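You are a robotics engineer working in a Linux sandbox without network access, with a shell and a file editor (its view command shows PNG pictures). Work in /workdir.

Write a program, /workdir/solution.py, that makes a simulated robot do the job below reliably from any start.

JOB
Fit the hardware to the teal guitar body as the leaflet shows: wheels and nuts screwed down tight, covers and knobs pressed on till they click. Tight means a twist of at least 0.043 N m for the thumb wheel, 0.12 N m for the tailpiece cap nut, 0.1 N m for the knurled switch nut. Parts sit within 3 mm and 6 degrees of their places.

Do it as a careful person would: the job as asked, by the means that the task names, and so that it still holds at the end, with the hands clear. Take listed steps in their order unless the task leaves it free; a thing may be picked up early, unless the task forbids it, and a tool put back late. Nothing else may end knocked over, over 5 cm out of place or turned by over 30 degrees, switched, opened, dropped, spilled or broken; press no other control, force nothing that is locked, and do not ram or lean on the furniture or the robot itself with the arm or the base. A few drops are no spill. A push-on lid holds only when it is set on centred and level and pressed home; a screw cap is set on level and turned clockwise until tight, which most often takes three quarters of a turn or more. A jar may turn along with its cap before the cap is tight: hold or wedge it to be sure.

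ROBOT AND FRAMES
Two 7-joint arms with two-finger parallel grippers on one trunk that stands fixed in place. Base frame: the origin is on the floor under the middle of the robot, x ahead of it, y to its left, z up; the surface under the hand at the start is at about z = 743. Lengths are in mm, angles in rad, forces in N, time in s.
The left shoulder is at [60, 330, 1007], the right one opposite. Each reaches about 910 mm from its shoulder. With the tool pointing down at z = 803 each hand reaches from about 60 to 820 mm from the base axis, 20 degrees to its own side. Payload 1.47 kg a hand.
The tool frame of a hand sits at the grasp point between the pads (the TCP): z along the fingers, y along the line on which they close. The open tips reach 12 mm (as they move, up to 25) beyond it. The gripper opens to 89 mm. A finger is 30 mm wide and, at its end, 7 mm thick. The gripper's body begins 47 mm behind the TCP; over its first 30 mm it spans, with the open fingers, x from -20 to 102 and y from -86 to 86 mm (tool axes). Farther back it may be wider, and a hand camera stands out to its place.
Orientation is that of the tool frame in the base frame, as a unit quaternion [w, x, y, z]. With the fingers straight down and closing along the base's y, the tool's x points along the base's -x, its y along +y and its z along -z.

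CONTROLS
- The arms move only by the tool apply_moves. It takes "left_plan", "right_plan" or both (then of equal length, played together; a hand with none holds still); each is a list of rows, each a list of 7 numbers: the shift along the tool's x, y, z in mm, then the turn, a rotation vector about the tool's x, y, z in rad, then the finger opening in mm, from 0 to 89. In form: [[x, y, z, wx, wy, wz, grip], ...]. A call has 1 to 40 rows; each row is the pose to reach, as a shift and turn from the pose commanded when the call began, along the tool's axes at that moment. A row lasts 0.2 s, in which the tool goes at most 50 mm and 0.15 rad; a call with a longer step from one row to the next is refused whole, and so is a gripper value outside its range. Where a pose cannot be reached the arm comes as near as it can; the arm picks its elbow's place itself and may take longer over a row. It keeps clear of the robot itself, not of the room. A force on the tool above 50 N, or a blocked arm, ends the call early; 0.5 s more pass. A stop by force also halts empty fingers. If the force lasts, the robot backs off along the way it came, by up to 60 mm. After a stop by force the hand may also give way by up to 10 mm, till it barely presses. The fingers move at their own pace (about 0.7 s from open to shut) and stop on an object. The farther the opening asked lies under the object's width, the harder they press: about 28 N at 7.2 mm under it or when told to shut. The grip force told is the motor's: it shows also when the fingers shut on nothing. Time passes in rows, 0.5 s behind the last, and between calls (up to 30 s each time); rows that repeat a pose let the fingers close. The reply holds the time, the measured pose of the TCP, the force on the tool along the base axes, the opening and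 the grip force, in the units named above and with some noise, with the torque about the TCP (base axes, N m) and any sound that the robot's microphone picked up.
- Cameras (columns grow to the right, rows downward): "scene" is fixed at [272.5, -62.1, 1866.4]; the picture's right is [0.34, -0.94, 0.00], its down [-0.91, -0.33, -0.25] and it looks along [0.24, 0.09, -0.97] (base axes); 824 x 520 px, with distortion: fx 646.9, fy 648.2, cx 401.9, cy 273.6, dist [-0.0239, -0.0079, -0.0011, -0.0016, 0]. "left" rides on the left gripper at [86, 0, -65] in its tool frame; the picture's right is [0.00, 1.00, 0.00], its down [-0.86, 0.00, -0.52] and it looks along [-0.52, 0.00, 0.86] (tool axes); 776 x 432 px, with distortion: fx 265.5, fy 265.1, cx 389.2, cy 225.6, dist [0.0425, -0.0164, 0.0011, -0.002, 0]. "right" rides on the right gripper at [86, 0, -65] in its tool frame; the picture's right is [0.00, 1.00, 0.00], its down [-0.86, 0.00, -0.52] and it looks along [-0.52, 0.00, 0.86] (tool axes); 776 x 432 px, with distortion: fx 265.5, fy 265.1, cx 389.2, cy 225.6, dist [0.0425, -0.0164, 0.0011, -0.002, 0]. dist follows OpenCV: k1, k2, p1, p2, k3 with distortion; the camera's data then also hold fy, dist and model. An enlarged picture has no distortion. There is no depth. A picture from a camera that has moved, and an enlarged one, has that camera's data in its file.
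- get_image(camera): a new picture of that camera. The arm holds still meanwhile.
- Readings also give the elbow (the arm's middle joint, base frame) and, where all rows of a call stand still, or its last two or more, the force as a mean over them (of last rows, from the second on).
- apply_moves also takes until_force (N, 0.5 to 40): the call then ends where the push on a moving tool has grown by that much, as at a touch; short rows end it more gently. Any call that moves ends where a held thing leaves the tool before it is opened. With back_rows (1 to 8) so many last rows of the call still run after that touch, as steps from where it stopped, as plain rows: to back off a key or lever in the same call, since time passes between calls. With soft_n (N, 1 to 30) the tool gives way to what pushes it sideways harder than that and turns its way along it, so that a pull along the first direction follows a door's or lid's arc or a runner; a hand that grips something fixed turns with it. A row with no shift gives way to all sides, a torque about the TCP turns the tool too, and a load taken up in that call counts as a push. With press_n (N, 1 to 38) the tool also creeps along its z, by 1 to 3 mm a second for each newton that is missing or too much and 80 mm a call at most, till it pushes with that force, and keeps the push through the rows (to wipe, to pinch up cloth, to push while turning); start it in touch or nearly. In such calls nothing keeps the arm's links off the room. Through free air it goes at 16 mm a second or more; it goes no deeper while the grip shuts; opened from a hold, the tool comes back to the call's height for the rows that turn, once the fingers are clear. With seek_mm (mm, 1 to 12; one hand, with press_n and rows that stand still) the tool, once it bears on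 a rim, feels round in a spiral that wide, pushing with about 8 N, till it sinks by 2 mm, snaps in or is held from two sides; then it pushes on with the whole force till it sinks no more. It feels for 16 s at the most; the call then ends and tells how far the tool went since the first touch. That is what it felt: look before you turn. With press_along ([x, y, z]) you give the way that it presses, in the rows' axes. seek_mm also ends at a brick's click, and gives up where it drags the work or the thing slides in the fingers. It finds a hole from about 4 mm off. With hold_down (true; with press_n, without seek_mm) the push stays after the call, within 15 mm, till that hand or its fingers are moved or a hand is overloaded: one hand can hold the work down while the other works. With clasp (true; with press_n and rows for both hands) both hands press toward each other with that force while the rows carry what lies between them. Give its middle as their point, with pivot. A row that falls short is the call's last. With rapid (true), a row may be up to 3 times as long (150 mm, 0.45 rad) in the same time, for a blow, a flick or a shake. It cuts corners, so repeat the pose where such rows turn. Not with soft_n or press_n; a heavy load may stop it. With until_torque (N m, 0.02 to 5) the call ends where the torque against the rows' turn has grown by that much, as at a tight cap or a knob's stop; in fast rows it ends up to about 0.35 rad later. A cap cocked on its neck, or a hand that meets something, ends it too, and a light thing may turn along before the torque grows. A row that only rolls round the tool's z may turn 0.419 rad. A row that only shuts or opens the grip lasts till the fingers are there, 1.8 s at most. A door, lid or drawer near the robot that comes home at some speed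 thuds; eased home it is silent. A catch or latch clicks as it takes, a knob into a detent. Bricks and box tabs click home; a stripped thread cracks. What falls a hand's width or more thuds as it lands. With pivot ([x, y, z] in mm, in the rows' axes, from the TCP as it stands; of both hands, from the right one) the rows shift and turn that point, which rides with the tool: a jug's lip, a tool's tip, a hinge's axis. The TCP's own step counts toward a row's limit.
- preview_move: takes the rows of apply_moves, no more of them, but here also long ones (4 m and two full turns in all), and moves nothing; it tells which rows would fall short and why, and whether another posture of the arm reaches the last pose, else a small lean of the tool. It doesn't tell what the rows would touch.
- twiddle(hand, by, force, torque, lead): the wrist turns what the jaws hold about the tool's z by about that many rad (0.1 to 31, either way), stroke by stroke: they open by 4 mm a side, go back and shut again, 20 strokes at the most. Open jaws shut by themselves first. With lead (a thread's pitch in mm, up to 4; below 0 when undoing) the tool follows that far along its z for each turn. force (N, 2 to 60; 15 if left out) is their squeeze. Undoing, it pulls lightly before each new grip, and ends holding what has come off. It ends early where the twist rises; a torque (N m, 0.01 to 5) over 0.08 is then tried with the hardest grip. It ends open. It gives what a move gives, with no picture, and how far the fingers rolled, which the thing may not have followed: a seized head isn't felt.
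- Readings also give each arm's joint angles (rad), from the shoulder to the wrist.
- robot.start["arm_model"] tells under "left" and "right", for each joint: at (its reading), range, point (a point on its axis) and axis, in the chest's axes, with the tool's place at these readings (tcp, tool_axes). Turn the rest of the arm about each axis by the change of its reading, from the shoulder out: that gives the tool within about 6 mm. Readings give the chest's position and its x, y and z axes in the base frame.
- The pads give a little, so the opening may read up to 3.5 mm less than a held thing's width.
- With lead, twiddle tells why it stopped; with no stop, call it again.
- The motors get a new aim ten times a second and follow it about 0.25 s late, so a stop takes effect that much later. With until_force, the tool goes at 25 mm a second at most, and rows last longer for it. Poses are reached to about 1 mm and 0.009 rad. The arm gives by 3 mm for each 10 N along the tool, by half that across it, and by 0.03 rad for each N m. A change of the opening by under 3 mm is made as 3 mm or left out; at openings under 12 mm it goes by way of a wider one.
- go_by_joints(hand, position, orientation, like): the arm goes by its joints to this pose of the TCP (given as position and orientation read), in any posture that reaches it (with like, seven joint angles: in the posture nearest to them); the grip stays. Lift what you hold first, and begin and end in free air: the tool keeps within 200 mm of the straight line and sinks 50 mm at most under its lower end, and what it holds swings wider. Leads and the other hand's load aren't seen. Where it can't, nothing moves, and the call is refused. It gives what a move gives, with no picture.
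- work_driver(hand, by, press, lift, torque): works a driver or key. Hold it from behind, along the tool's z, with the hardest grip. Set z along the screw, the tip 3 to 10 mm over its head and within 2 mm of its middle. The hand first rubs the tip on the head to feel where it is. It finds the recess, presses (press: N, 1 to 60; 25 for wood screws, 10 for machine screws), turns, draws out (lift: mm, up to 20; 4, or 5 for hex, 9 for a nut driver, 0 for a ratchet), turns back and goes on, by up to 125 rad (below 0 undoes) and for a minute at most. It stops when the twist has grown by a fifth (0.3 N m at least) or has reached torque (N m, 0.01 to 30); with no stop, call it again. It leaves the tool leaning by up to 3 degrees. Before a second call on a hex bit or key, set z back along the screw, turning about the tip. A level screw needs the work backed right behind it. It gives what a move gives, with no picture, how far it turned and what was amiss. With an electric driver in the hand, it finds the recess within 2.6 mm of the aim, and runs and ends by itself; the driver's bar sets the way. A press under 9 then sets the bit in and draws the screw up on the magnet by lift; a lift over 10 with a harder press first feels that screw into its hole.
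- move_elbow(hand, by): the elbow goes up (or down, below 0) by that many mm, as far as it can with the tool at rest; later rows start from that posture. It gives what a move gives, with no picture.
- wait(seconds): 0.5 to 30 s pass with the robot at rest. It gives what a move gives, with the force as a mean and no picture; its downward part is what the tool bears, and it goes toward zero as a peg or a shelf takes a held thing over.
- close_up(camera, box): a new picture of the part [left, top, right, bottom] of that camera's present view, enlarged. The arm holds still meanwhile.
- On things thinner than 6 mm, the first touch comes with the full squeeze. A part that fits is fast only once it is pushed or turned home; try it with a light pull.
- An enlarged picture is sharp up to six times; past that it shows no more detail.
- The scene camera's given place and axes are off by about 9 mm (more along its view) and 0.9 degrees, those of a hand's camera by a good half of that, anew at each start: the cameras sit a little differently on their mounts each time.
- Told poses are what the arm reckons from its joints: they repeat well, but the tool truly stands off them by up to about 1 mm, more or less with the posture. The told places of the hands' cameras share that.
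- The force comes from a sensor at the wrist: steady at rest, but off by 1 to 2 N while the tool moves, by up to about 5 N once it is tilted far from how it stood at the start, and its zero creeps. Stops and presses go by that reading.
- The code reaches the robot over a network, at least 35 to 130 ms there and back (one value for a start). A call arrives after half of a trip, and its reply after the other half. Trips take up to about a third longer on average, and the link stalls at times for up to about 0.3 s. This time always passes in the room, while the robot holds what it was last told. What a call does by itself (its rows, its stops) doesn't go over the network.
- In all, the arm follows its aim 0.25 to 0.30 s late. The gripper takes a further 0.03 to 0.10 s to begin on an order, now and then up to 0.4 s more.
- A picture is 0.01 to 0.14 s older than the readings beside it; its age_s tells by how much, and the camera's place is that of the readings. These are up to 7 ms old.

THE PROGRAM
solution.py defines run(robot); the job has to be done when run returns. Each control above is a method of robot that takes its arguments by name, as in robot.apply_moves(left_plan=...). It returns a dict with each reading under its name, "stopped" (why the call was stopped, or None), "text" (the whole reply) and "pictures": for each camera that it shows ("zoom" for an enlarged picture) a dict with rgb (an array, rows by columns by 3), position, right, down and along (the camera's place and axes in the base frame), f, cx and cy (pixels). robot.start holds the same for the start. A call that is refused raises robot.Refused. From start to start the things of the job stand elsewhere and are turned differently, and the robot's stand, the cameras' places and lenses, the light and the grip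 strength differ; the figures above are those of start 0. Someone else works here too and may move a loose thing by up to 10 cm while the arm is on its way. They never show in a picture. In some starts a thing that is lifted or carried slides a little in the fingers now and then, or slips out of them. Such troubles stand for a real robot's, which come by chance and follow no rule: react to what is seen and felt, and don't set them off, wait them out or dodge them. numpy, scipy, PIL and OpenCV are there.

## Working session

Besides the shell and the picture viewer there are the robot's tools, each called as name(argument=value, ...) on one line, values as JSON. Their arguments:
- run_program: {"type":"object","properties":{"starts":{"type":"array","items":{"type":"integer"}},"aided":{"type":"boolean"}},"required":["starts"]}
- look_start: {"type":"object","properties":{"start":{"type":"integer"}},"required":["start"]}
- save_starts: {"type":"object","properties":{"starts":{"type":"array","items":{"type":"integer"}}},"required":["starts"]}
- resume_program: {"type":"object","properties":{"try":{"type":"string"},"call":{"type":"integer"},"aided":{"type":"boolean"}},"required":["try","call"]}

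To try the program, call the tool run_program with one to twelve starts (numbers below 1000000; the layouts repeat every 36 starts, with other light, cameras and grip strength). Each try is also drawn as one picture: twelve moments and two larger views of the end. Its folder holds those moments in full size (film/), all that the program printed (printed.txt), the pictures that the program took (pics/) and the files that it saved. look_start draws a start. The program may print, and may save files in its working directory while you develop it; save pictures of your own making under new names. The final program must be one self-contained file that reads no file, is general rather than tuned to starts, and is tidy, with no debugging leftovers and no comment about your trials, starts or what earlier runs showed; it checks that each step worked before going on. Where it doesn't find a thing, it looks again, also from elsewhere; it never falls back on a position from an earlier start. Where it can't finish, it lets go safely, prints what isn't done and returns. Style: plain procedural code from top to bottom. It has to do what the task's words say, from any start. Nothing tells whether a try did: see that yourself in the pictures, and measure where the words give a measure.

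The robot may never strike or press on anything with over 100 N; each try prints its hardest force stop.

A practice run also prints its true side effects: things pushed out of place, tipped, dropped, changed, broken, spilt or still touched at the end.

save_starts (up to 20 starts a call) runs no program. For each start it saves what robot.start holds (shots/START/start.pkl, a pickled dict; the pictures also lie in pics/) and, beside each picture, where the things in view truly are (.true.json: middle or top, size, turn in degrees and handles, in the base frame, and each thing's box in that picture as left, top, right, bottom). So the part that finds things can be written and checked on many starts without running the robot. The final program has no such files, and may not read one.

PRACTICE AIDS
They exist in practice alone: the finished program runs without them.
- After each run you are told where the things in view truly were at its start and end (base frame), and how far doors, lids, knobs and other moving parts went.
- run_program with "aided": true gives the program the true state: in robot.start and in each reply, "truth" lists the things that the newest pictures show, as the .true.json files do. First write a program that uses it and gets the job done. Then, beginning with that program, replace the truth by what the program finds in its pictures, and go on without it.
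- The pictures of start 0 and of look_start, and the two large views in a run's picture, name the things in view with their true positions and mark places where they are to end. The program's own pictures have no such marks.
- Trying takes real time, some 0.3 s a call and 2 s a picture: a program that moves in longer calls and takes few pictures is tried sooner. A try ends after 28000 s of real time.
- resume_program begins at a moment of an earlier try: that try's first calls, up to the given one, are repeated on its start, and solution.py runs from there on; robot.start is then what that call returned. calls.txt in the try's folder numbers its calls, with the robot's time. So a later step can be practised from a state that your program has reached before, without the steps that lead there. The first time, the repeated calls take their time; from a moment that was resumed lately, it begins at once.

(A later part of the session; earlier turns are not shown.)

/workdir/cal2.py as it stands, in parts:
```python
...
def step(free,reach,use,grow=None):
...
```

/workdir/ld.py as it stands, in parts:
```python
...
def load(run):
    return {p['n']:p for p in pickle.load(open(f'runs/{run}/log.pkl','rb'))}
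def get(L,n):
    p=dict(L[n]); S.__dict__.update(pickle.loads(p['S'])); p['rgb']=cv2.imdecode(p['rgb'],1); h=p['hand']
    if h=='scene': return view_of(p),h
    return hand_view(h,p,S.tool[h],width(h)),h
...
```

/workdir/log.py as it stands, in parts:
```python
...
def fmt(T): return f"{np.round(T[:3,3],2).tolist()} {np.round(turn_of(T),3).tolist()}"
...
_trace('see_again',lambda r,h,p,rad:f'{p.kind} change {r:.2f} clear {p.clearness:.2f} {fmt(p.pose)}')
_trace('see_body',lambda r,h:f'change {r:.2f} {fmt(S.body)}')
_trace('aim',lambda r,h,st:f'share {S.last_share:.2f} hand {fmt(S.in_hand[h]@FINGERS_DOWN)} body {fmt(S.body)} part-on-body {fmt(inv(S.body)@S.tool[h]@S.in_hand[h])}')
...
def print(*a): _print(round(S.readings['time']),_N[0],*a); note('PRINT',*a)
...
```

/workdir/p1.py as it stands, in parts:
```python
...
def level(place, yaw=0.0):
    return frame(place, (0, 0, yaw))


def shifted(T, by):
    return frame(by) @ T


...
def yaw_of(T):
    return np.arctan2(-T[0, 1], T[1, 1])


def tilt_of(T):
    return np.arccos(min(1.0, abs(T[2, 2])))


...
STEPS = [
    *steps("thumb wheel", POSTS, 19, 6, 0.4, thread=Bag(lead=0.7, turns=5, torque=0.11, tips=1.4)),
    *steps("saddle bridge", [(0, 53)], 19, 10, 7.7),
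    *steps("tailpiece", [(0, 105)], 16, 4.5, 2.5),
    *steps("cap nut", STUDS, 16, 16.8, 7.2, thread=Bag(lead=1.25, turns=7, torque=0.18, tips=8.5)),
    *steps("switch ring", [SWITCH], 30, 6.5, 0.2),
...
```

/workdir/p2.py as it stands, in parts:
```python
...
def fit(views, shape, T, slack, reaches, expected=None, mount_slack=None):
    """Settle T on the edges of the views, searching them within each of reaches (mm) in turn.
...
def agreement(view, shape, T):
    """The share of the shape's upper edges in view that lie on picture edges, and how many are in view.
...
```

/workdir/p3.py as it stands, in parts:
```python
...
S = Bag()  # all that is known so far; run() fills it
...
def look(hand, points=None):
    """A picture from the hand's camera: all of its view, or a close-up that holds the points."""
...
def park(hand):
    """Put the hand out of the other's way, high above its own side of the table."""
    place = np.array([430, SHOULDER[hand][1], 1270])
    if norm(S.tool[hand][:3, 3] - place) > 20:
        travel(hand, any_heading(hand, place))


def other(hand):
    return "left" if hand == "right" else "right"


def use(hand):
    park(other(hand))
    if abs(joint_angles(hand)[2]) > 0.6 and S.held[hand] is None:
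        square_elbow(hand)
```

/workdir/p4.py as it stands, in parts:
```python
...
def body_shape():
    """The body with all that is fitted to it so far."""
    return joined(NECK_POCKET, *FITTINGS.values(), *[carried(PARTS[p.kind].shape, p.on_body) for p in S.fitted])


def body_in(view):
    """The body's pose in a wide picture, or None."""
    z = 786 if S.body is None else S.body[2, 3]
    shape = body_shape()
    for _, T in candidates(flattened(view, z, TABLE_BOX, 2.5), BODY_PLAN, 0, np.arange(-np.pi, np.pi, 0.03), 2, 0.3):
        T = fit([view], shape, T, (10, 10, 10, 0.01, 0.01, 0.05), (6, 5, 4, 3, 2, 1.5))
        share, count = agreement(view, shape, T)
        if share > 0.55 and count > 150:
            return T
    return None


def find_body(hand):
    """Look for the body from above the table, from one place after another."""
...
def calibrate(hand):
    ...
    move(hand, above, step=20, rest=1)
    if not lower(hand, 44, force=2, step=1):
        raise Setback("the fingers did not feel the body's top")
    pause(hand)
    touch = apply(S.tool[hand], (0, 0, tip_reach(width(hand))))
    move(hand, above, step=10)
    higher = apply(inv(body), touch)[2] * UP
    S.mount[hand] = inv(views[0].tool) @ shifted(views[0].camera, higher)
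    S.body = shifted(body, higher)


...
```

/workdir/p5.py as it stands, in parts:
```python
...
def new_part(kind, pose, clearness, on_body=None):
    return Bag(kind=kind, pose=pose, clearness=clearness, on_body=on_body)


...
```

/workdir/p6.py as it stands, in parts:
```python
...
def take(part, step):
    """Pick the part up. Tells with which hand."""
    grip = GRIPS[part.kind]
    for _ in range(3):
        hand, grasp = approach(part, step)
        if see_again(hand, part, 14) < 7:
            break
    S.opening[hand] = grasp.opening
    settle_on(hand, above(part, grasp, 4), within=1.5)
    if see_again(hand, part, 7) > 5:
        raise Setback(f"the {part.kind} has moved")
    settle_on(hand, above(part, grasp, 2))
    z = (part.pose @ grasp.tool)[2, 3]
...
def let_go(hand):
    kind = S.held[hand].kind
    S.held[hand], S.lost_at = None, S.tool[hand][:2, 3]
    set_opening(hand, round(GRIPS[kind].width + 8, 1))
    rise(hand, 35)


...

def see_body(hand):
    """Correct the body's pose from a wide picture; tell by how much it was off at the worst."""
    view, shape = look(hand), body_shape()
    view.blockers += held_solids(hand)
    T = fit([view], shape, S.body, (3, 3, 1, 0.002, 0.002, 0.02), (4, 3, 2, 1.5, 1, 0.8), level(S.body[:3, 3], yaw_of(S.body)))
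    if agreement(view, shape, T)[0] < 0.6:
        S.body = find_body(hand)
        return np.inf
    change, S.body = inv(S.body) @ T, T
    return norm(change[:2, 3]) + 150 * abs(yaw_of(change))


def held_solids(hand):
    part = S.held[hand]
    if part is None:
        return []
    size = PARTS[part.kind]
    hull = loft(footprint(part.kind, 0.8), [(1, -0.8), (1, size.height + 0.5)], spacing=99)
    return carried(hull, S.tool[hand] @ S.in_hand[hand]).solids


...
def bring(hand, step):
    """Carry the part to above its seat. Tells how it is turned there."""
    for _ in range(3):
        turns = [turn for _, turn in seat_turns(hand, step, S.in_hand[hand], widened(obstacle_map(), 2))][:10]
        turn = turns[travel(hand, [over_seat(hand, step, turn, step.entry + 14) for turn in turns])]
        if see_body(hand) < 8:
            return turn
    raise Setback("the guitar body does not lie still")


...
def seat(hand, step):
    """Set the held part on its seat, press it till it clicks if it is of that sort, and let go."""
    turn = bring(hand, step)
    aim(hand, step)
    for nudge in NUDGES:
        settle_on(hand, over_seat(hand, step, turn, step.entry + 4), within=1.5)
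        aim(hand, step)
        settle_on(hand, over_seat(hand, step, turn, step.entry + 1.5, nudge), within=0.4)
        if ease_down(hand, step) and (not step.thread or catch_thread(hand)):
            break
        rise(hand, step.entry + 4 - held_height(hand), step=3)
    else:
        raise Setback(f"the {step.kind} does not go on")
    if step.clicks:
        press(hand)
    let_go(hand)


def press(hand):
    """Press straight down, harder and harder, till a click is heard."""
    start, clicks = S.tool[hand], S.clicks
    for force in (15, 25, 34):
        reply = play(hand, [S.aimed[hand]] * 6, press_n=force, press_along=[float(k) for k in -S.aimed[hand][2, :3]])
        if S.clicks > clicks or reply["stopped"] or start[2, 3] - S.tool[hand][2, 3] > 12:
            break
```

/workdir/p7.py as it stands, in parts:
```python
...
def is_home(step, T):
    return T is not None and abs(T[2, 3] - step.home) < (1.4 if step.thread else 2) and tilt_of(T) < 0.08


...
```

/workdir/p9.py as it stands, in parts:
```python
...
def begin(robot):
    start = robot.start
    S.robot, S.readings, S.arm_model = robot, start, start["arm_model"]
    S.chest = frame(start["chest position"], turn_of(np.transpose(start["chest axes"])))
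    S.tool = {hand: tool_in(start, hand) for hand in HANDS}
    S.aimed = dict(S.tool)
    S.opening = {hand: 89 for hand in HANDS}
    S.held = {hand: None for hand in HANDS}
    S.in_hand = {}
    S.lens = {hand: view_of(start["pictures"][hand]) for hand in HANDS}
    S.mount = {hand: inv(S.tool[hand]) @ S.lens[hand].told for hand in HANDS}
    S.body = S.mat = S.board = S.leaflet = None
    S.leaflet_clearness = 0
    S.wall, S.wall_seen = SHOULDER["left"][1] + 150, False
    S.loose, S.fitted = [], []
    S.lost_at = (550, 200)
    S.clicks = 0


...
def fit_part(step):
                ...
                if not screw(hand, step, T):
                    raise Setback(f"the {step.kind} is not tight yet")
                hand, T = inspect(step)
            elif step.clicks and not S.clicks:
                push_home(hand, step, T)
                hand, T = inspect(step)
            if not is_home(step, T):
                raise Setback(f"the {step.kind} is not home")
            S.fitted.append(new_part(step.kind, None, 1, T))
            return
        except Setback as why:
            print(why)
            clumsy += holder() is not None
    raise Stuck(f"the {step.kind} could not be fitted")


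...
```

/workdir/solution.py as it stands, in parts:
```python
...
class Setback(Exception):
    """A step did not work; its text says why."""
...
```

View /workdir/tmp/a.png

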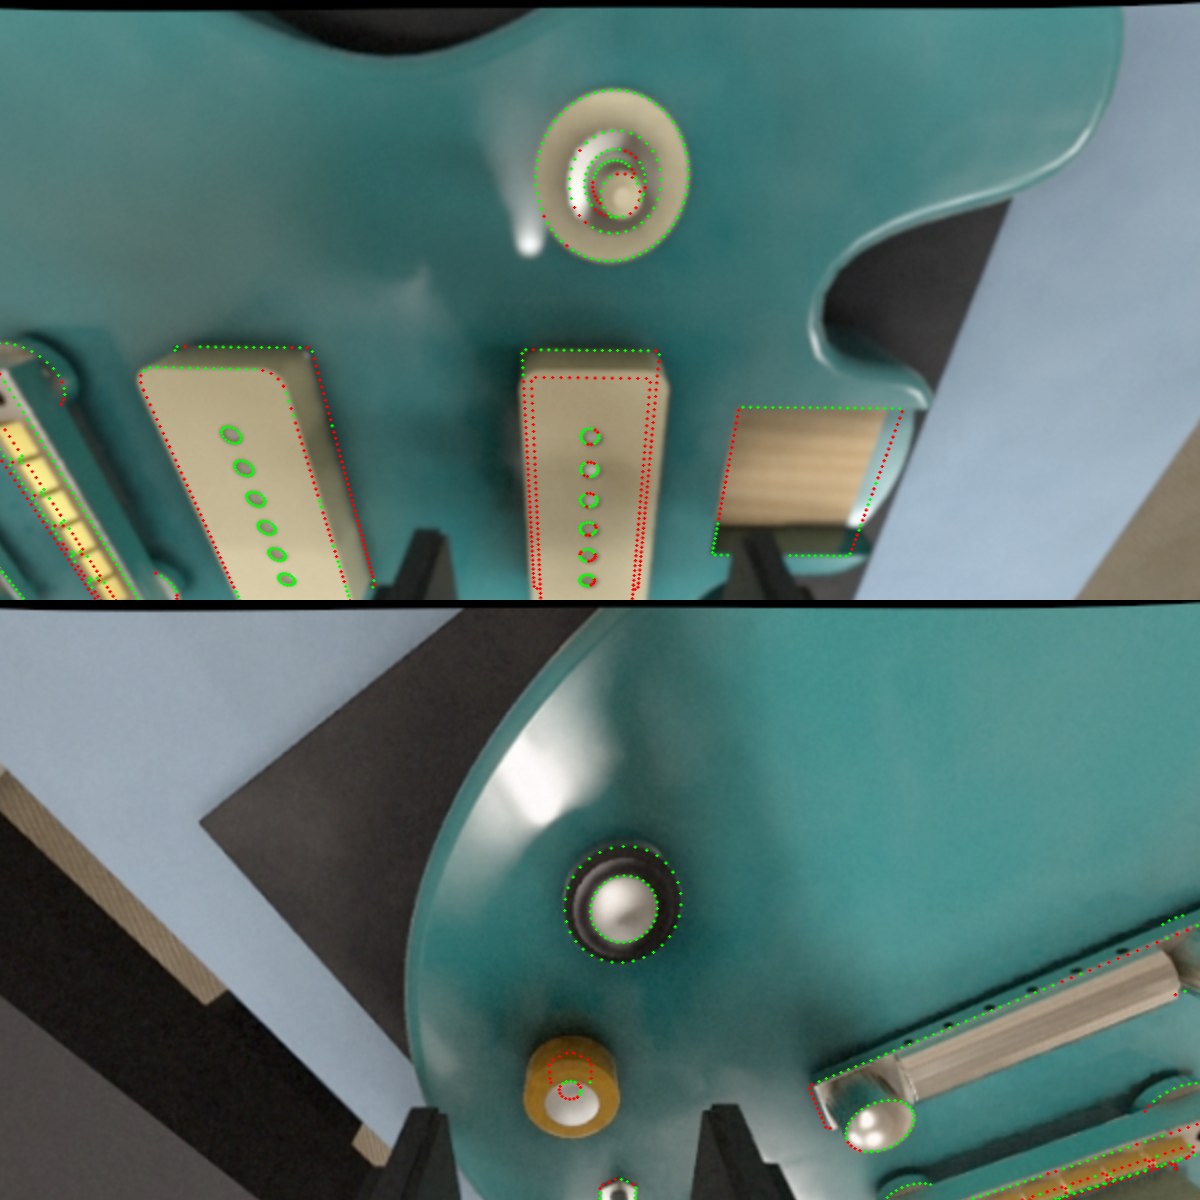

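```bash
cd /workdir && python3 - <<'E'
import re
def sub(f,a,b,n=1):
    s=open(f).read(); assert s.count(a)>=1,(f,a); open(f,'w').write(s.replace(a,b) if n==0 else s.replace(a,b,n))
s=open('p6.py').read()
i=s.index('def see_body'); j=s.index('def held_solids')
s=s[:i]+'''def see_body(hand):
    """Correct the body's pose, as this arm reckons it, from a wide picture. If it is not there, look for it."""
    view, shape = look(hand), body_shape()
    view.blockers += held_solids(hand)
    T = fit([view], shape, S.body_by[hand], (1.5, 1.5, 0.4, 0.001, 0.001, 0.003), (3, 2, 1.5, 1, 0.8))
    if agreement(view, shape, T)[0] > 0.4:
        S.body = T
        return True
    change = inv(S.body) @ find_body(hand)
    if norm(change[:2, 3]) + 150 * abs(yaw_of(change)) > 5:
        S.body_by = {one: T @ level((*change[:2, 3], 0), yaw_of(change)) for one, T in S.body_by.items()}
        S.body = S.body_by[hand]
    return False


'''+s[j:]
s=s.replace("if see_body(hand) < 8:","if see_body(hand):")
s=s.replace('''        press(hand)
    let_go(hand)


def press(hand):''','''        press(hand, (15, 25))
    let_go(hand)


def press(hand, forces):''').replace("for force in (15, 25, 34):","for force in forces:")
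open('p6.py','w').write(s)
sub('p7.py',"if see_body(hand) < 8:","if see_body(hand):")
sub('p7.py',"        press(hand)\n","        press(hand, (15, 25, 34))\n")
sub('p7.py',"< (1.4 if step.thread else 2) and tilt_of(T) < 0.08","< 2.2 and tilt_of(T) < 0.1")
sub('p4.py',"    S.body = shifted(body, higher)","    S.body = S.body_by[hand] = shifted(body, higher)")
sub('p4.py',"if share > 0.55 and count > 150:","if share > 0.5 and count > 150:")
sub('p3.py',"    park(other(hand))\n","    park(other(hand))\n    S.body = S.body_by.get(hand, S.body)\n")
sub('p9.py',"    S.leaflet_clearness = 0\n","    S.body_by = {}  # the arms reckon places a little differently\n    S.leaflet_clearness = 0\n")
sub('p9.py',"S.fitted.append(new_part(step.kind, None, 1, T))","S.fitted.append(new_part(step.kind, None, 1, level((*step.at, step.home), np.pi * round(yaw_of(T) / np.pi))))")
sub('log.py',"f'change {r:.2f} {fmt(S.body)}'","f'{r} {fmt(S.body)}'")
E
grep -n "S.body = " p*.py | cut -c1-150; cat > t12.py <<'E'
exec(open('ld.py').read())
import sys
L=load(sys.argv[1]); by={}
for n,p in L.items():
    if p['tag'].startswith('look<see_body'):
        v,h=get(L,n); by.setdefault(h,S.body)
        for q,st in zip(S.fitted,STEPS): q.on_body=level((*st.at,st.home))
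        shape=body_shape(); v.blockers+=held_solids(h); out=[]
        for off in ((0,0,0),(6,0,0),(0,6,0),(20,20,0)):
            T = fit([v], shape, shifted(by[h],off), (1.5, 1.5, 0.4, 0.001, 0.001, 0.003), (3, 2, 1.5, 1, 0.8))
            out.append(round(agreement(v,shape,T)[0],2)); 
            if off==(0,0,0): T0=T
        if n%2 or n>580: print(n,h[0],len(S.fitted),out,fmt(T0))
E
python3 t12.py 026_start2
```

```text
p3.py:414:    S.body = S.body_by.get(hand, S.body)
p4.py:87:    S.body = S.body_by[hand] = shifted(body, higher)
p6.py:170:        S.body = T
p6.py:175:        S.body = S.body_by[hand]
p6.py:216:    S.body = fit([view], body_shape(), S.body, (0.6, 0.6, 0.1, 2e-4, 2e-4, 2e-4), (1, 0.8, 0.6, 0.5))
p9.py:16:    S.body = S.mat = S.board = S.leaflet = None
p9.py:32:    S.body = body_in(first_view("right"))
p9.py:38:                    S.body = find_body(hand)
257 r 0 [0.9, 0.45, 0.37, 0.07] [439.5, -119.11, 784.87] [0.0, -0.002, 0.002]
269 r 1 [0.91, 0.4, 0.33, 0.12] [439.4, -119.41, 785.19] [0.0, -0.002, 0.003]
281 r 1 [0.9, 0.45, 0.37, 0.12] [439.47, -119.16, 785.17] [-0.0, -0.002, 0.002]
307 l 2 [0.85, 0.33, 0.33, 0.11] [440.23, -119.67, 785.44] [0.001, -0.001, 0.003]
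337 l 3 [0.74, 0.42, 0.4, 0.12] [440.22, -119.99, 785.56] [0.0, -0.0, 0.002]
379 r 4 [0.78, 0.42, 0.42, 0.15] [439.22, -119.22, 785.25] [-0.0, -0.002, 0.003]
423 r 5 [0.79, 0.47, 0.47, 0.24] [439.39, -119.1, 785.2] [-0.0, -0.003, 0.002]
461 r 6 [0.71, 0.38, 0.34, 0.22] [439.78, -119.46, 785.35] [0.0, -0.002, 0.0]
471 r 6 [0.78, 0.41, 0.38, 0.21] [439.7, -119.73, 785.21] [0.0, -0.002, 0.0]
483 r 7 [0.73, 0.41, 0.33, 0.21] [439.61, -120.01, 785.1] [0.0, -0.002, 0.001]
515 r 7 [0.76, 0.4, 0.36, 0.22] [439.0, -119.98, 785.12] [0.0, -0.002, 0.0]
527 r 8 [0.67, 0.35, 0.31, 0.09] [438.98, -119.89, 784.98] [0.001, -0.002, 0.0]
563 r 9 [0.73, 0.37, 0.32, 0.15] [439.31, -119.82, 785.13] [0.0, -0.002, -0.001]
575 r 10 [0.64, 0.34, 0.34, 0.12] [439.36, -120.09, 785.11] [0.001, -0.002, 0.0]
587 r 10 [0.56, 0.24, 0.28, 0.16] [439.16, -119.78, 785.2] [0.0, -0.002, -0.0]
591 r 10 [0.58, 0.25, 0.25, 0.14] [439.21, -120.1, 785.59] [0.0, -0.002, -0.001]
604 l 11 [0.68, 0.35, 0.27, 0.12] [438.96, -119.82, 785.65] [0.0, -0.0, 0.001]
617 l 11 [0.62, 0.36, 0.23, 0.16] [439.36, -119.73, 785.64] [0.0, -0.0, 0.001]
623 l 11 [0.61, 0.25, 0.23, 0.16] [439.39, -119.73, 785.77] [0.0, -0.0, 0.001]
629 l 11 [0.6, 0.3, 0.24, 0.16] [438.9, -119.56, 785.49] [0.0, -0.0, 0.001]
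634 l 11 [0.6, 0.29, 0.23, 0.17] [439.12, -119.74, 785.7] [0.0, -0.0, 0.001]
638 l 11 [0.59, 0.35, 0.2, 0.14] [439.39, -119.86, 785.6] [0.0, -0.0, -0.001]
642 l 11 [0.58, 0.35, 0.23, 0.13] [439.2, -119.64, 785.54] [0.0, -0.0, 0.001]
647 l 11 [0.57, 0.29, 0.21, 0.14] [438.81, -119.84, 785.47] [0.0, -0.0, 0.001]
651 l 11 [0.6, 0.34, 0.23, 0.14] [439.45, -119.75, 785.68] [0.0, -0.0, 0.0]
655 l 11 [0.57, 0.26, 0.22, 0.14] [439.22, -119.71, 785.57] [0.0, -0.0, 0.0]
672 r 12 [0.79, 0.41, 0.79, 0.21] [439.28, -119.46, 785.41] [-0.001, -0.002, 0.001]
688 r 12 [0.76, 0.48, 0.76, 0.19] [439.44, -119.45, 785.51] [-0.001, -0.002, 0.002]
700 r 13 [0.77, 0.47, 0.66, 0.26] [439.51, -119.44, 785.63] [-0.001, -0.002, 0.001]
712 r 13 [0.74, 0.45, 0.39, 0.22] [439.39, -119.72, 785.53] [-0.001, -0.002, -0.0]
716 r 13 [0.76, 0.39, 0.6, 0.2] [439.11, -119.68, 785.17] [-0.002, -0.002, -0.0]
720 r 13 [0.75, 0.45, 0.68, 0.25] [439.06, -119.62, 784.84] [-0.001, -0.002, -0.0]
734 l 14 [0.62, 0.33, 0.22, 0.09] [440.04, -119.63, 785.32] [0.001, -0.0, 0.001]
774 l 14 [0.59, 0.32, 0.23, 0.08] [440.05, -119.77, 785.16] [0.001, -0.001, 0.001]
781 l 14 [0.57, 0.3, 0.26, 0.08] [440.31, -119.77, 785.09] [0.001, -0.001, 0.001]
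794 r 15 [0.8, 0.43, 0.44, 0.16] [439.48, -119.37, 785.24] [-0.001, -0.003, 0.001]
809 r 15 [0.77, 0.43, 0.32, 0.15] [439.56, -119.72, 785.39] [-0.001, -0.003, 0.002]
```

```bash
cd /workdir && python3 - <<'E'
def sub(f,a,b,n=1):
    s=open(f).read(); assert s.count(a)>=1,(f,a); open(f,'w').write(s.replace(a,b) if n==0 else s.replace(a,b,n))
s=open('p6.py').read()
i=s.index('def see_body'); j=s.index('def held_solids')
s=s[:i]+'''def see_body(hand):
    """Correct the body's pose, as this arm reckons it, from a wide picture. Tells whether it lies where it lay."""
    view, shape = look(hand), body_shape()
    view.blockers += held_solids(hand)
    T = fit([view], shape, S.body_by[hand], (1.5, 1.5, 0.4, 0.001, 0.001, 0.003), (3, 2, 1.5, 1, 0.8))
    there = agreement(view, shape, T)[0] > 0.45
    S.body = T if there else S.body_by[hand]
    return there


def follow_body(hand):
    """Look for the body from high above, in case it has been moved."""
    change = inv(S.body) @ find_body(hand)
    if norm(change[:2, 3]) + 150 * abs(yaw_of(change)) > 5:
        S.body_by = {one: T @ level((*change[:2, 3], 0), yaw_of(change)) for one, T in S.body_by.items()}
        S.body = S.body_by[hand]


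'''+s[j:]
open('p6.py','w').write(s)
sub('p6.py','''    for _ in range(3):
        turns = [turn''','''    for attempt in range(2):
        turns = [turn''')
sub('p6.py','''        if see_body(hand):
            return turn
    raise Setback("the guitar body does not lie still")''','''        if see_body(hand) or attempt:
            return turn
        follow_body(hand)''')
sub('p7.py','''    for _ in range(3):
        hand = hand_over''','''    for attempt in range(2):
        hand = hand_over''')
sub('p7.py','''        if see_body(hand):
            break
''','''        if see_body(hand) or attempt:
            break
        follow_body(hand)
''')
E
./mk log.py && python3 -m pyflakes solution.py 2>/dev/null | head; sed -n 20,45p p7.py
```

```text
                continue
            return hand
    raise Setback(f"no hand gets over the seat of the {step.kind}")


def inspect(step):
    """Look at a seat. Tells the hand, and the part's pose on the body if the part is on that seat."""
    size = PARTS[step.kind]
    for attempt in range(2):
        hand = hand_over(step, max(step.entry, step.taken + size.height) + 15, min(size.width + 30, 89))
        if see_body(hand) or attempt:
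            break
        follow_body(hand)
    seat_pose = S.body @ frame((*step.at, step.home))
    view = look(hand, np.r_[corners_of(step.kind, seat_pose, 8), corners_of(step.kind, shifted(seat_pose, 10 * UP), 8)])
    found = []
    for rise in np.arange(0, min(step.entry, step.taken + 6) - step.home + 0.1, 1.5):
        spin = 1e-4 if is_round(step.kind) else 0.02
        T = fit([view], size.shape, seat_pose @ frame(rise * UP), (0.15, 0.15, 2, 0.03, 0.03, spin), (1.2, 1, 0.8, 0.6, 0.5, 0.4))
        found.append((agreement(view, size.shape, T)[0], T))
    share, T = max(found, key=lambda one: one[0])
    S.last_share = share
    return hand, inv(S.body) @ T if share > 0.5 else None


def is_home(step, T):
```

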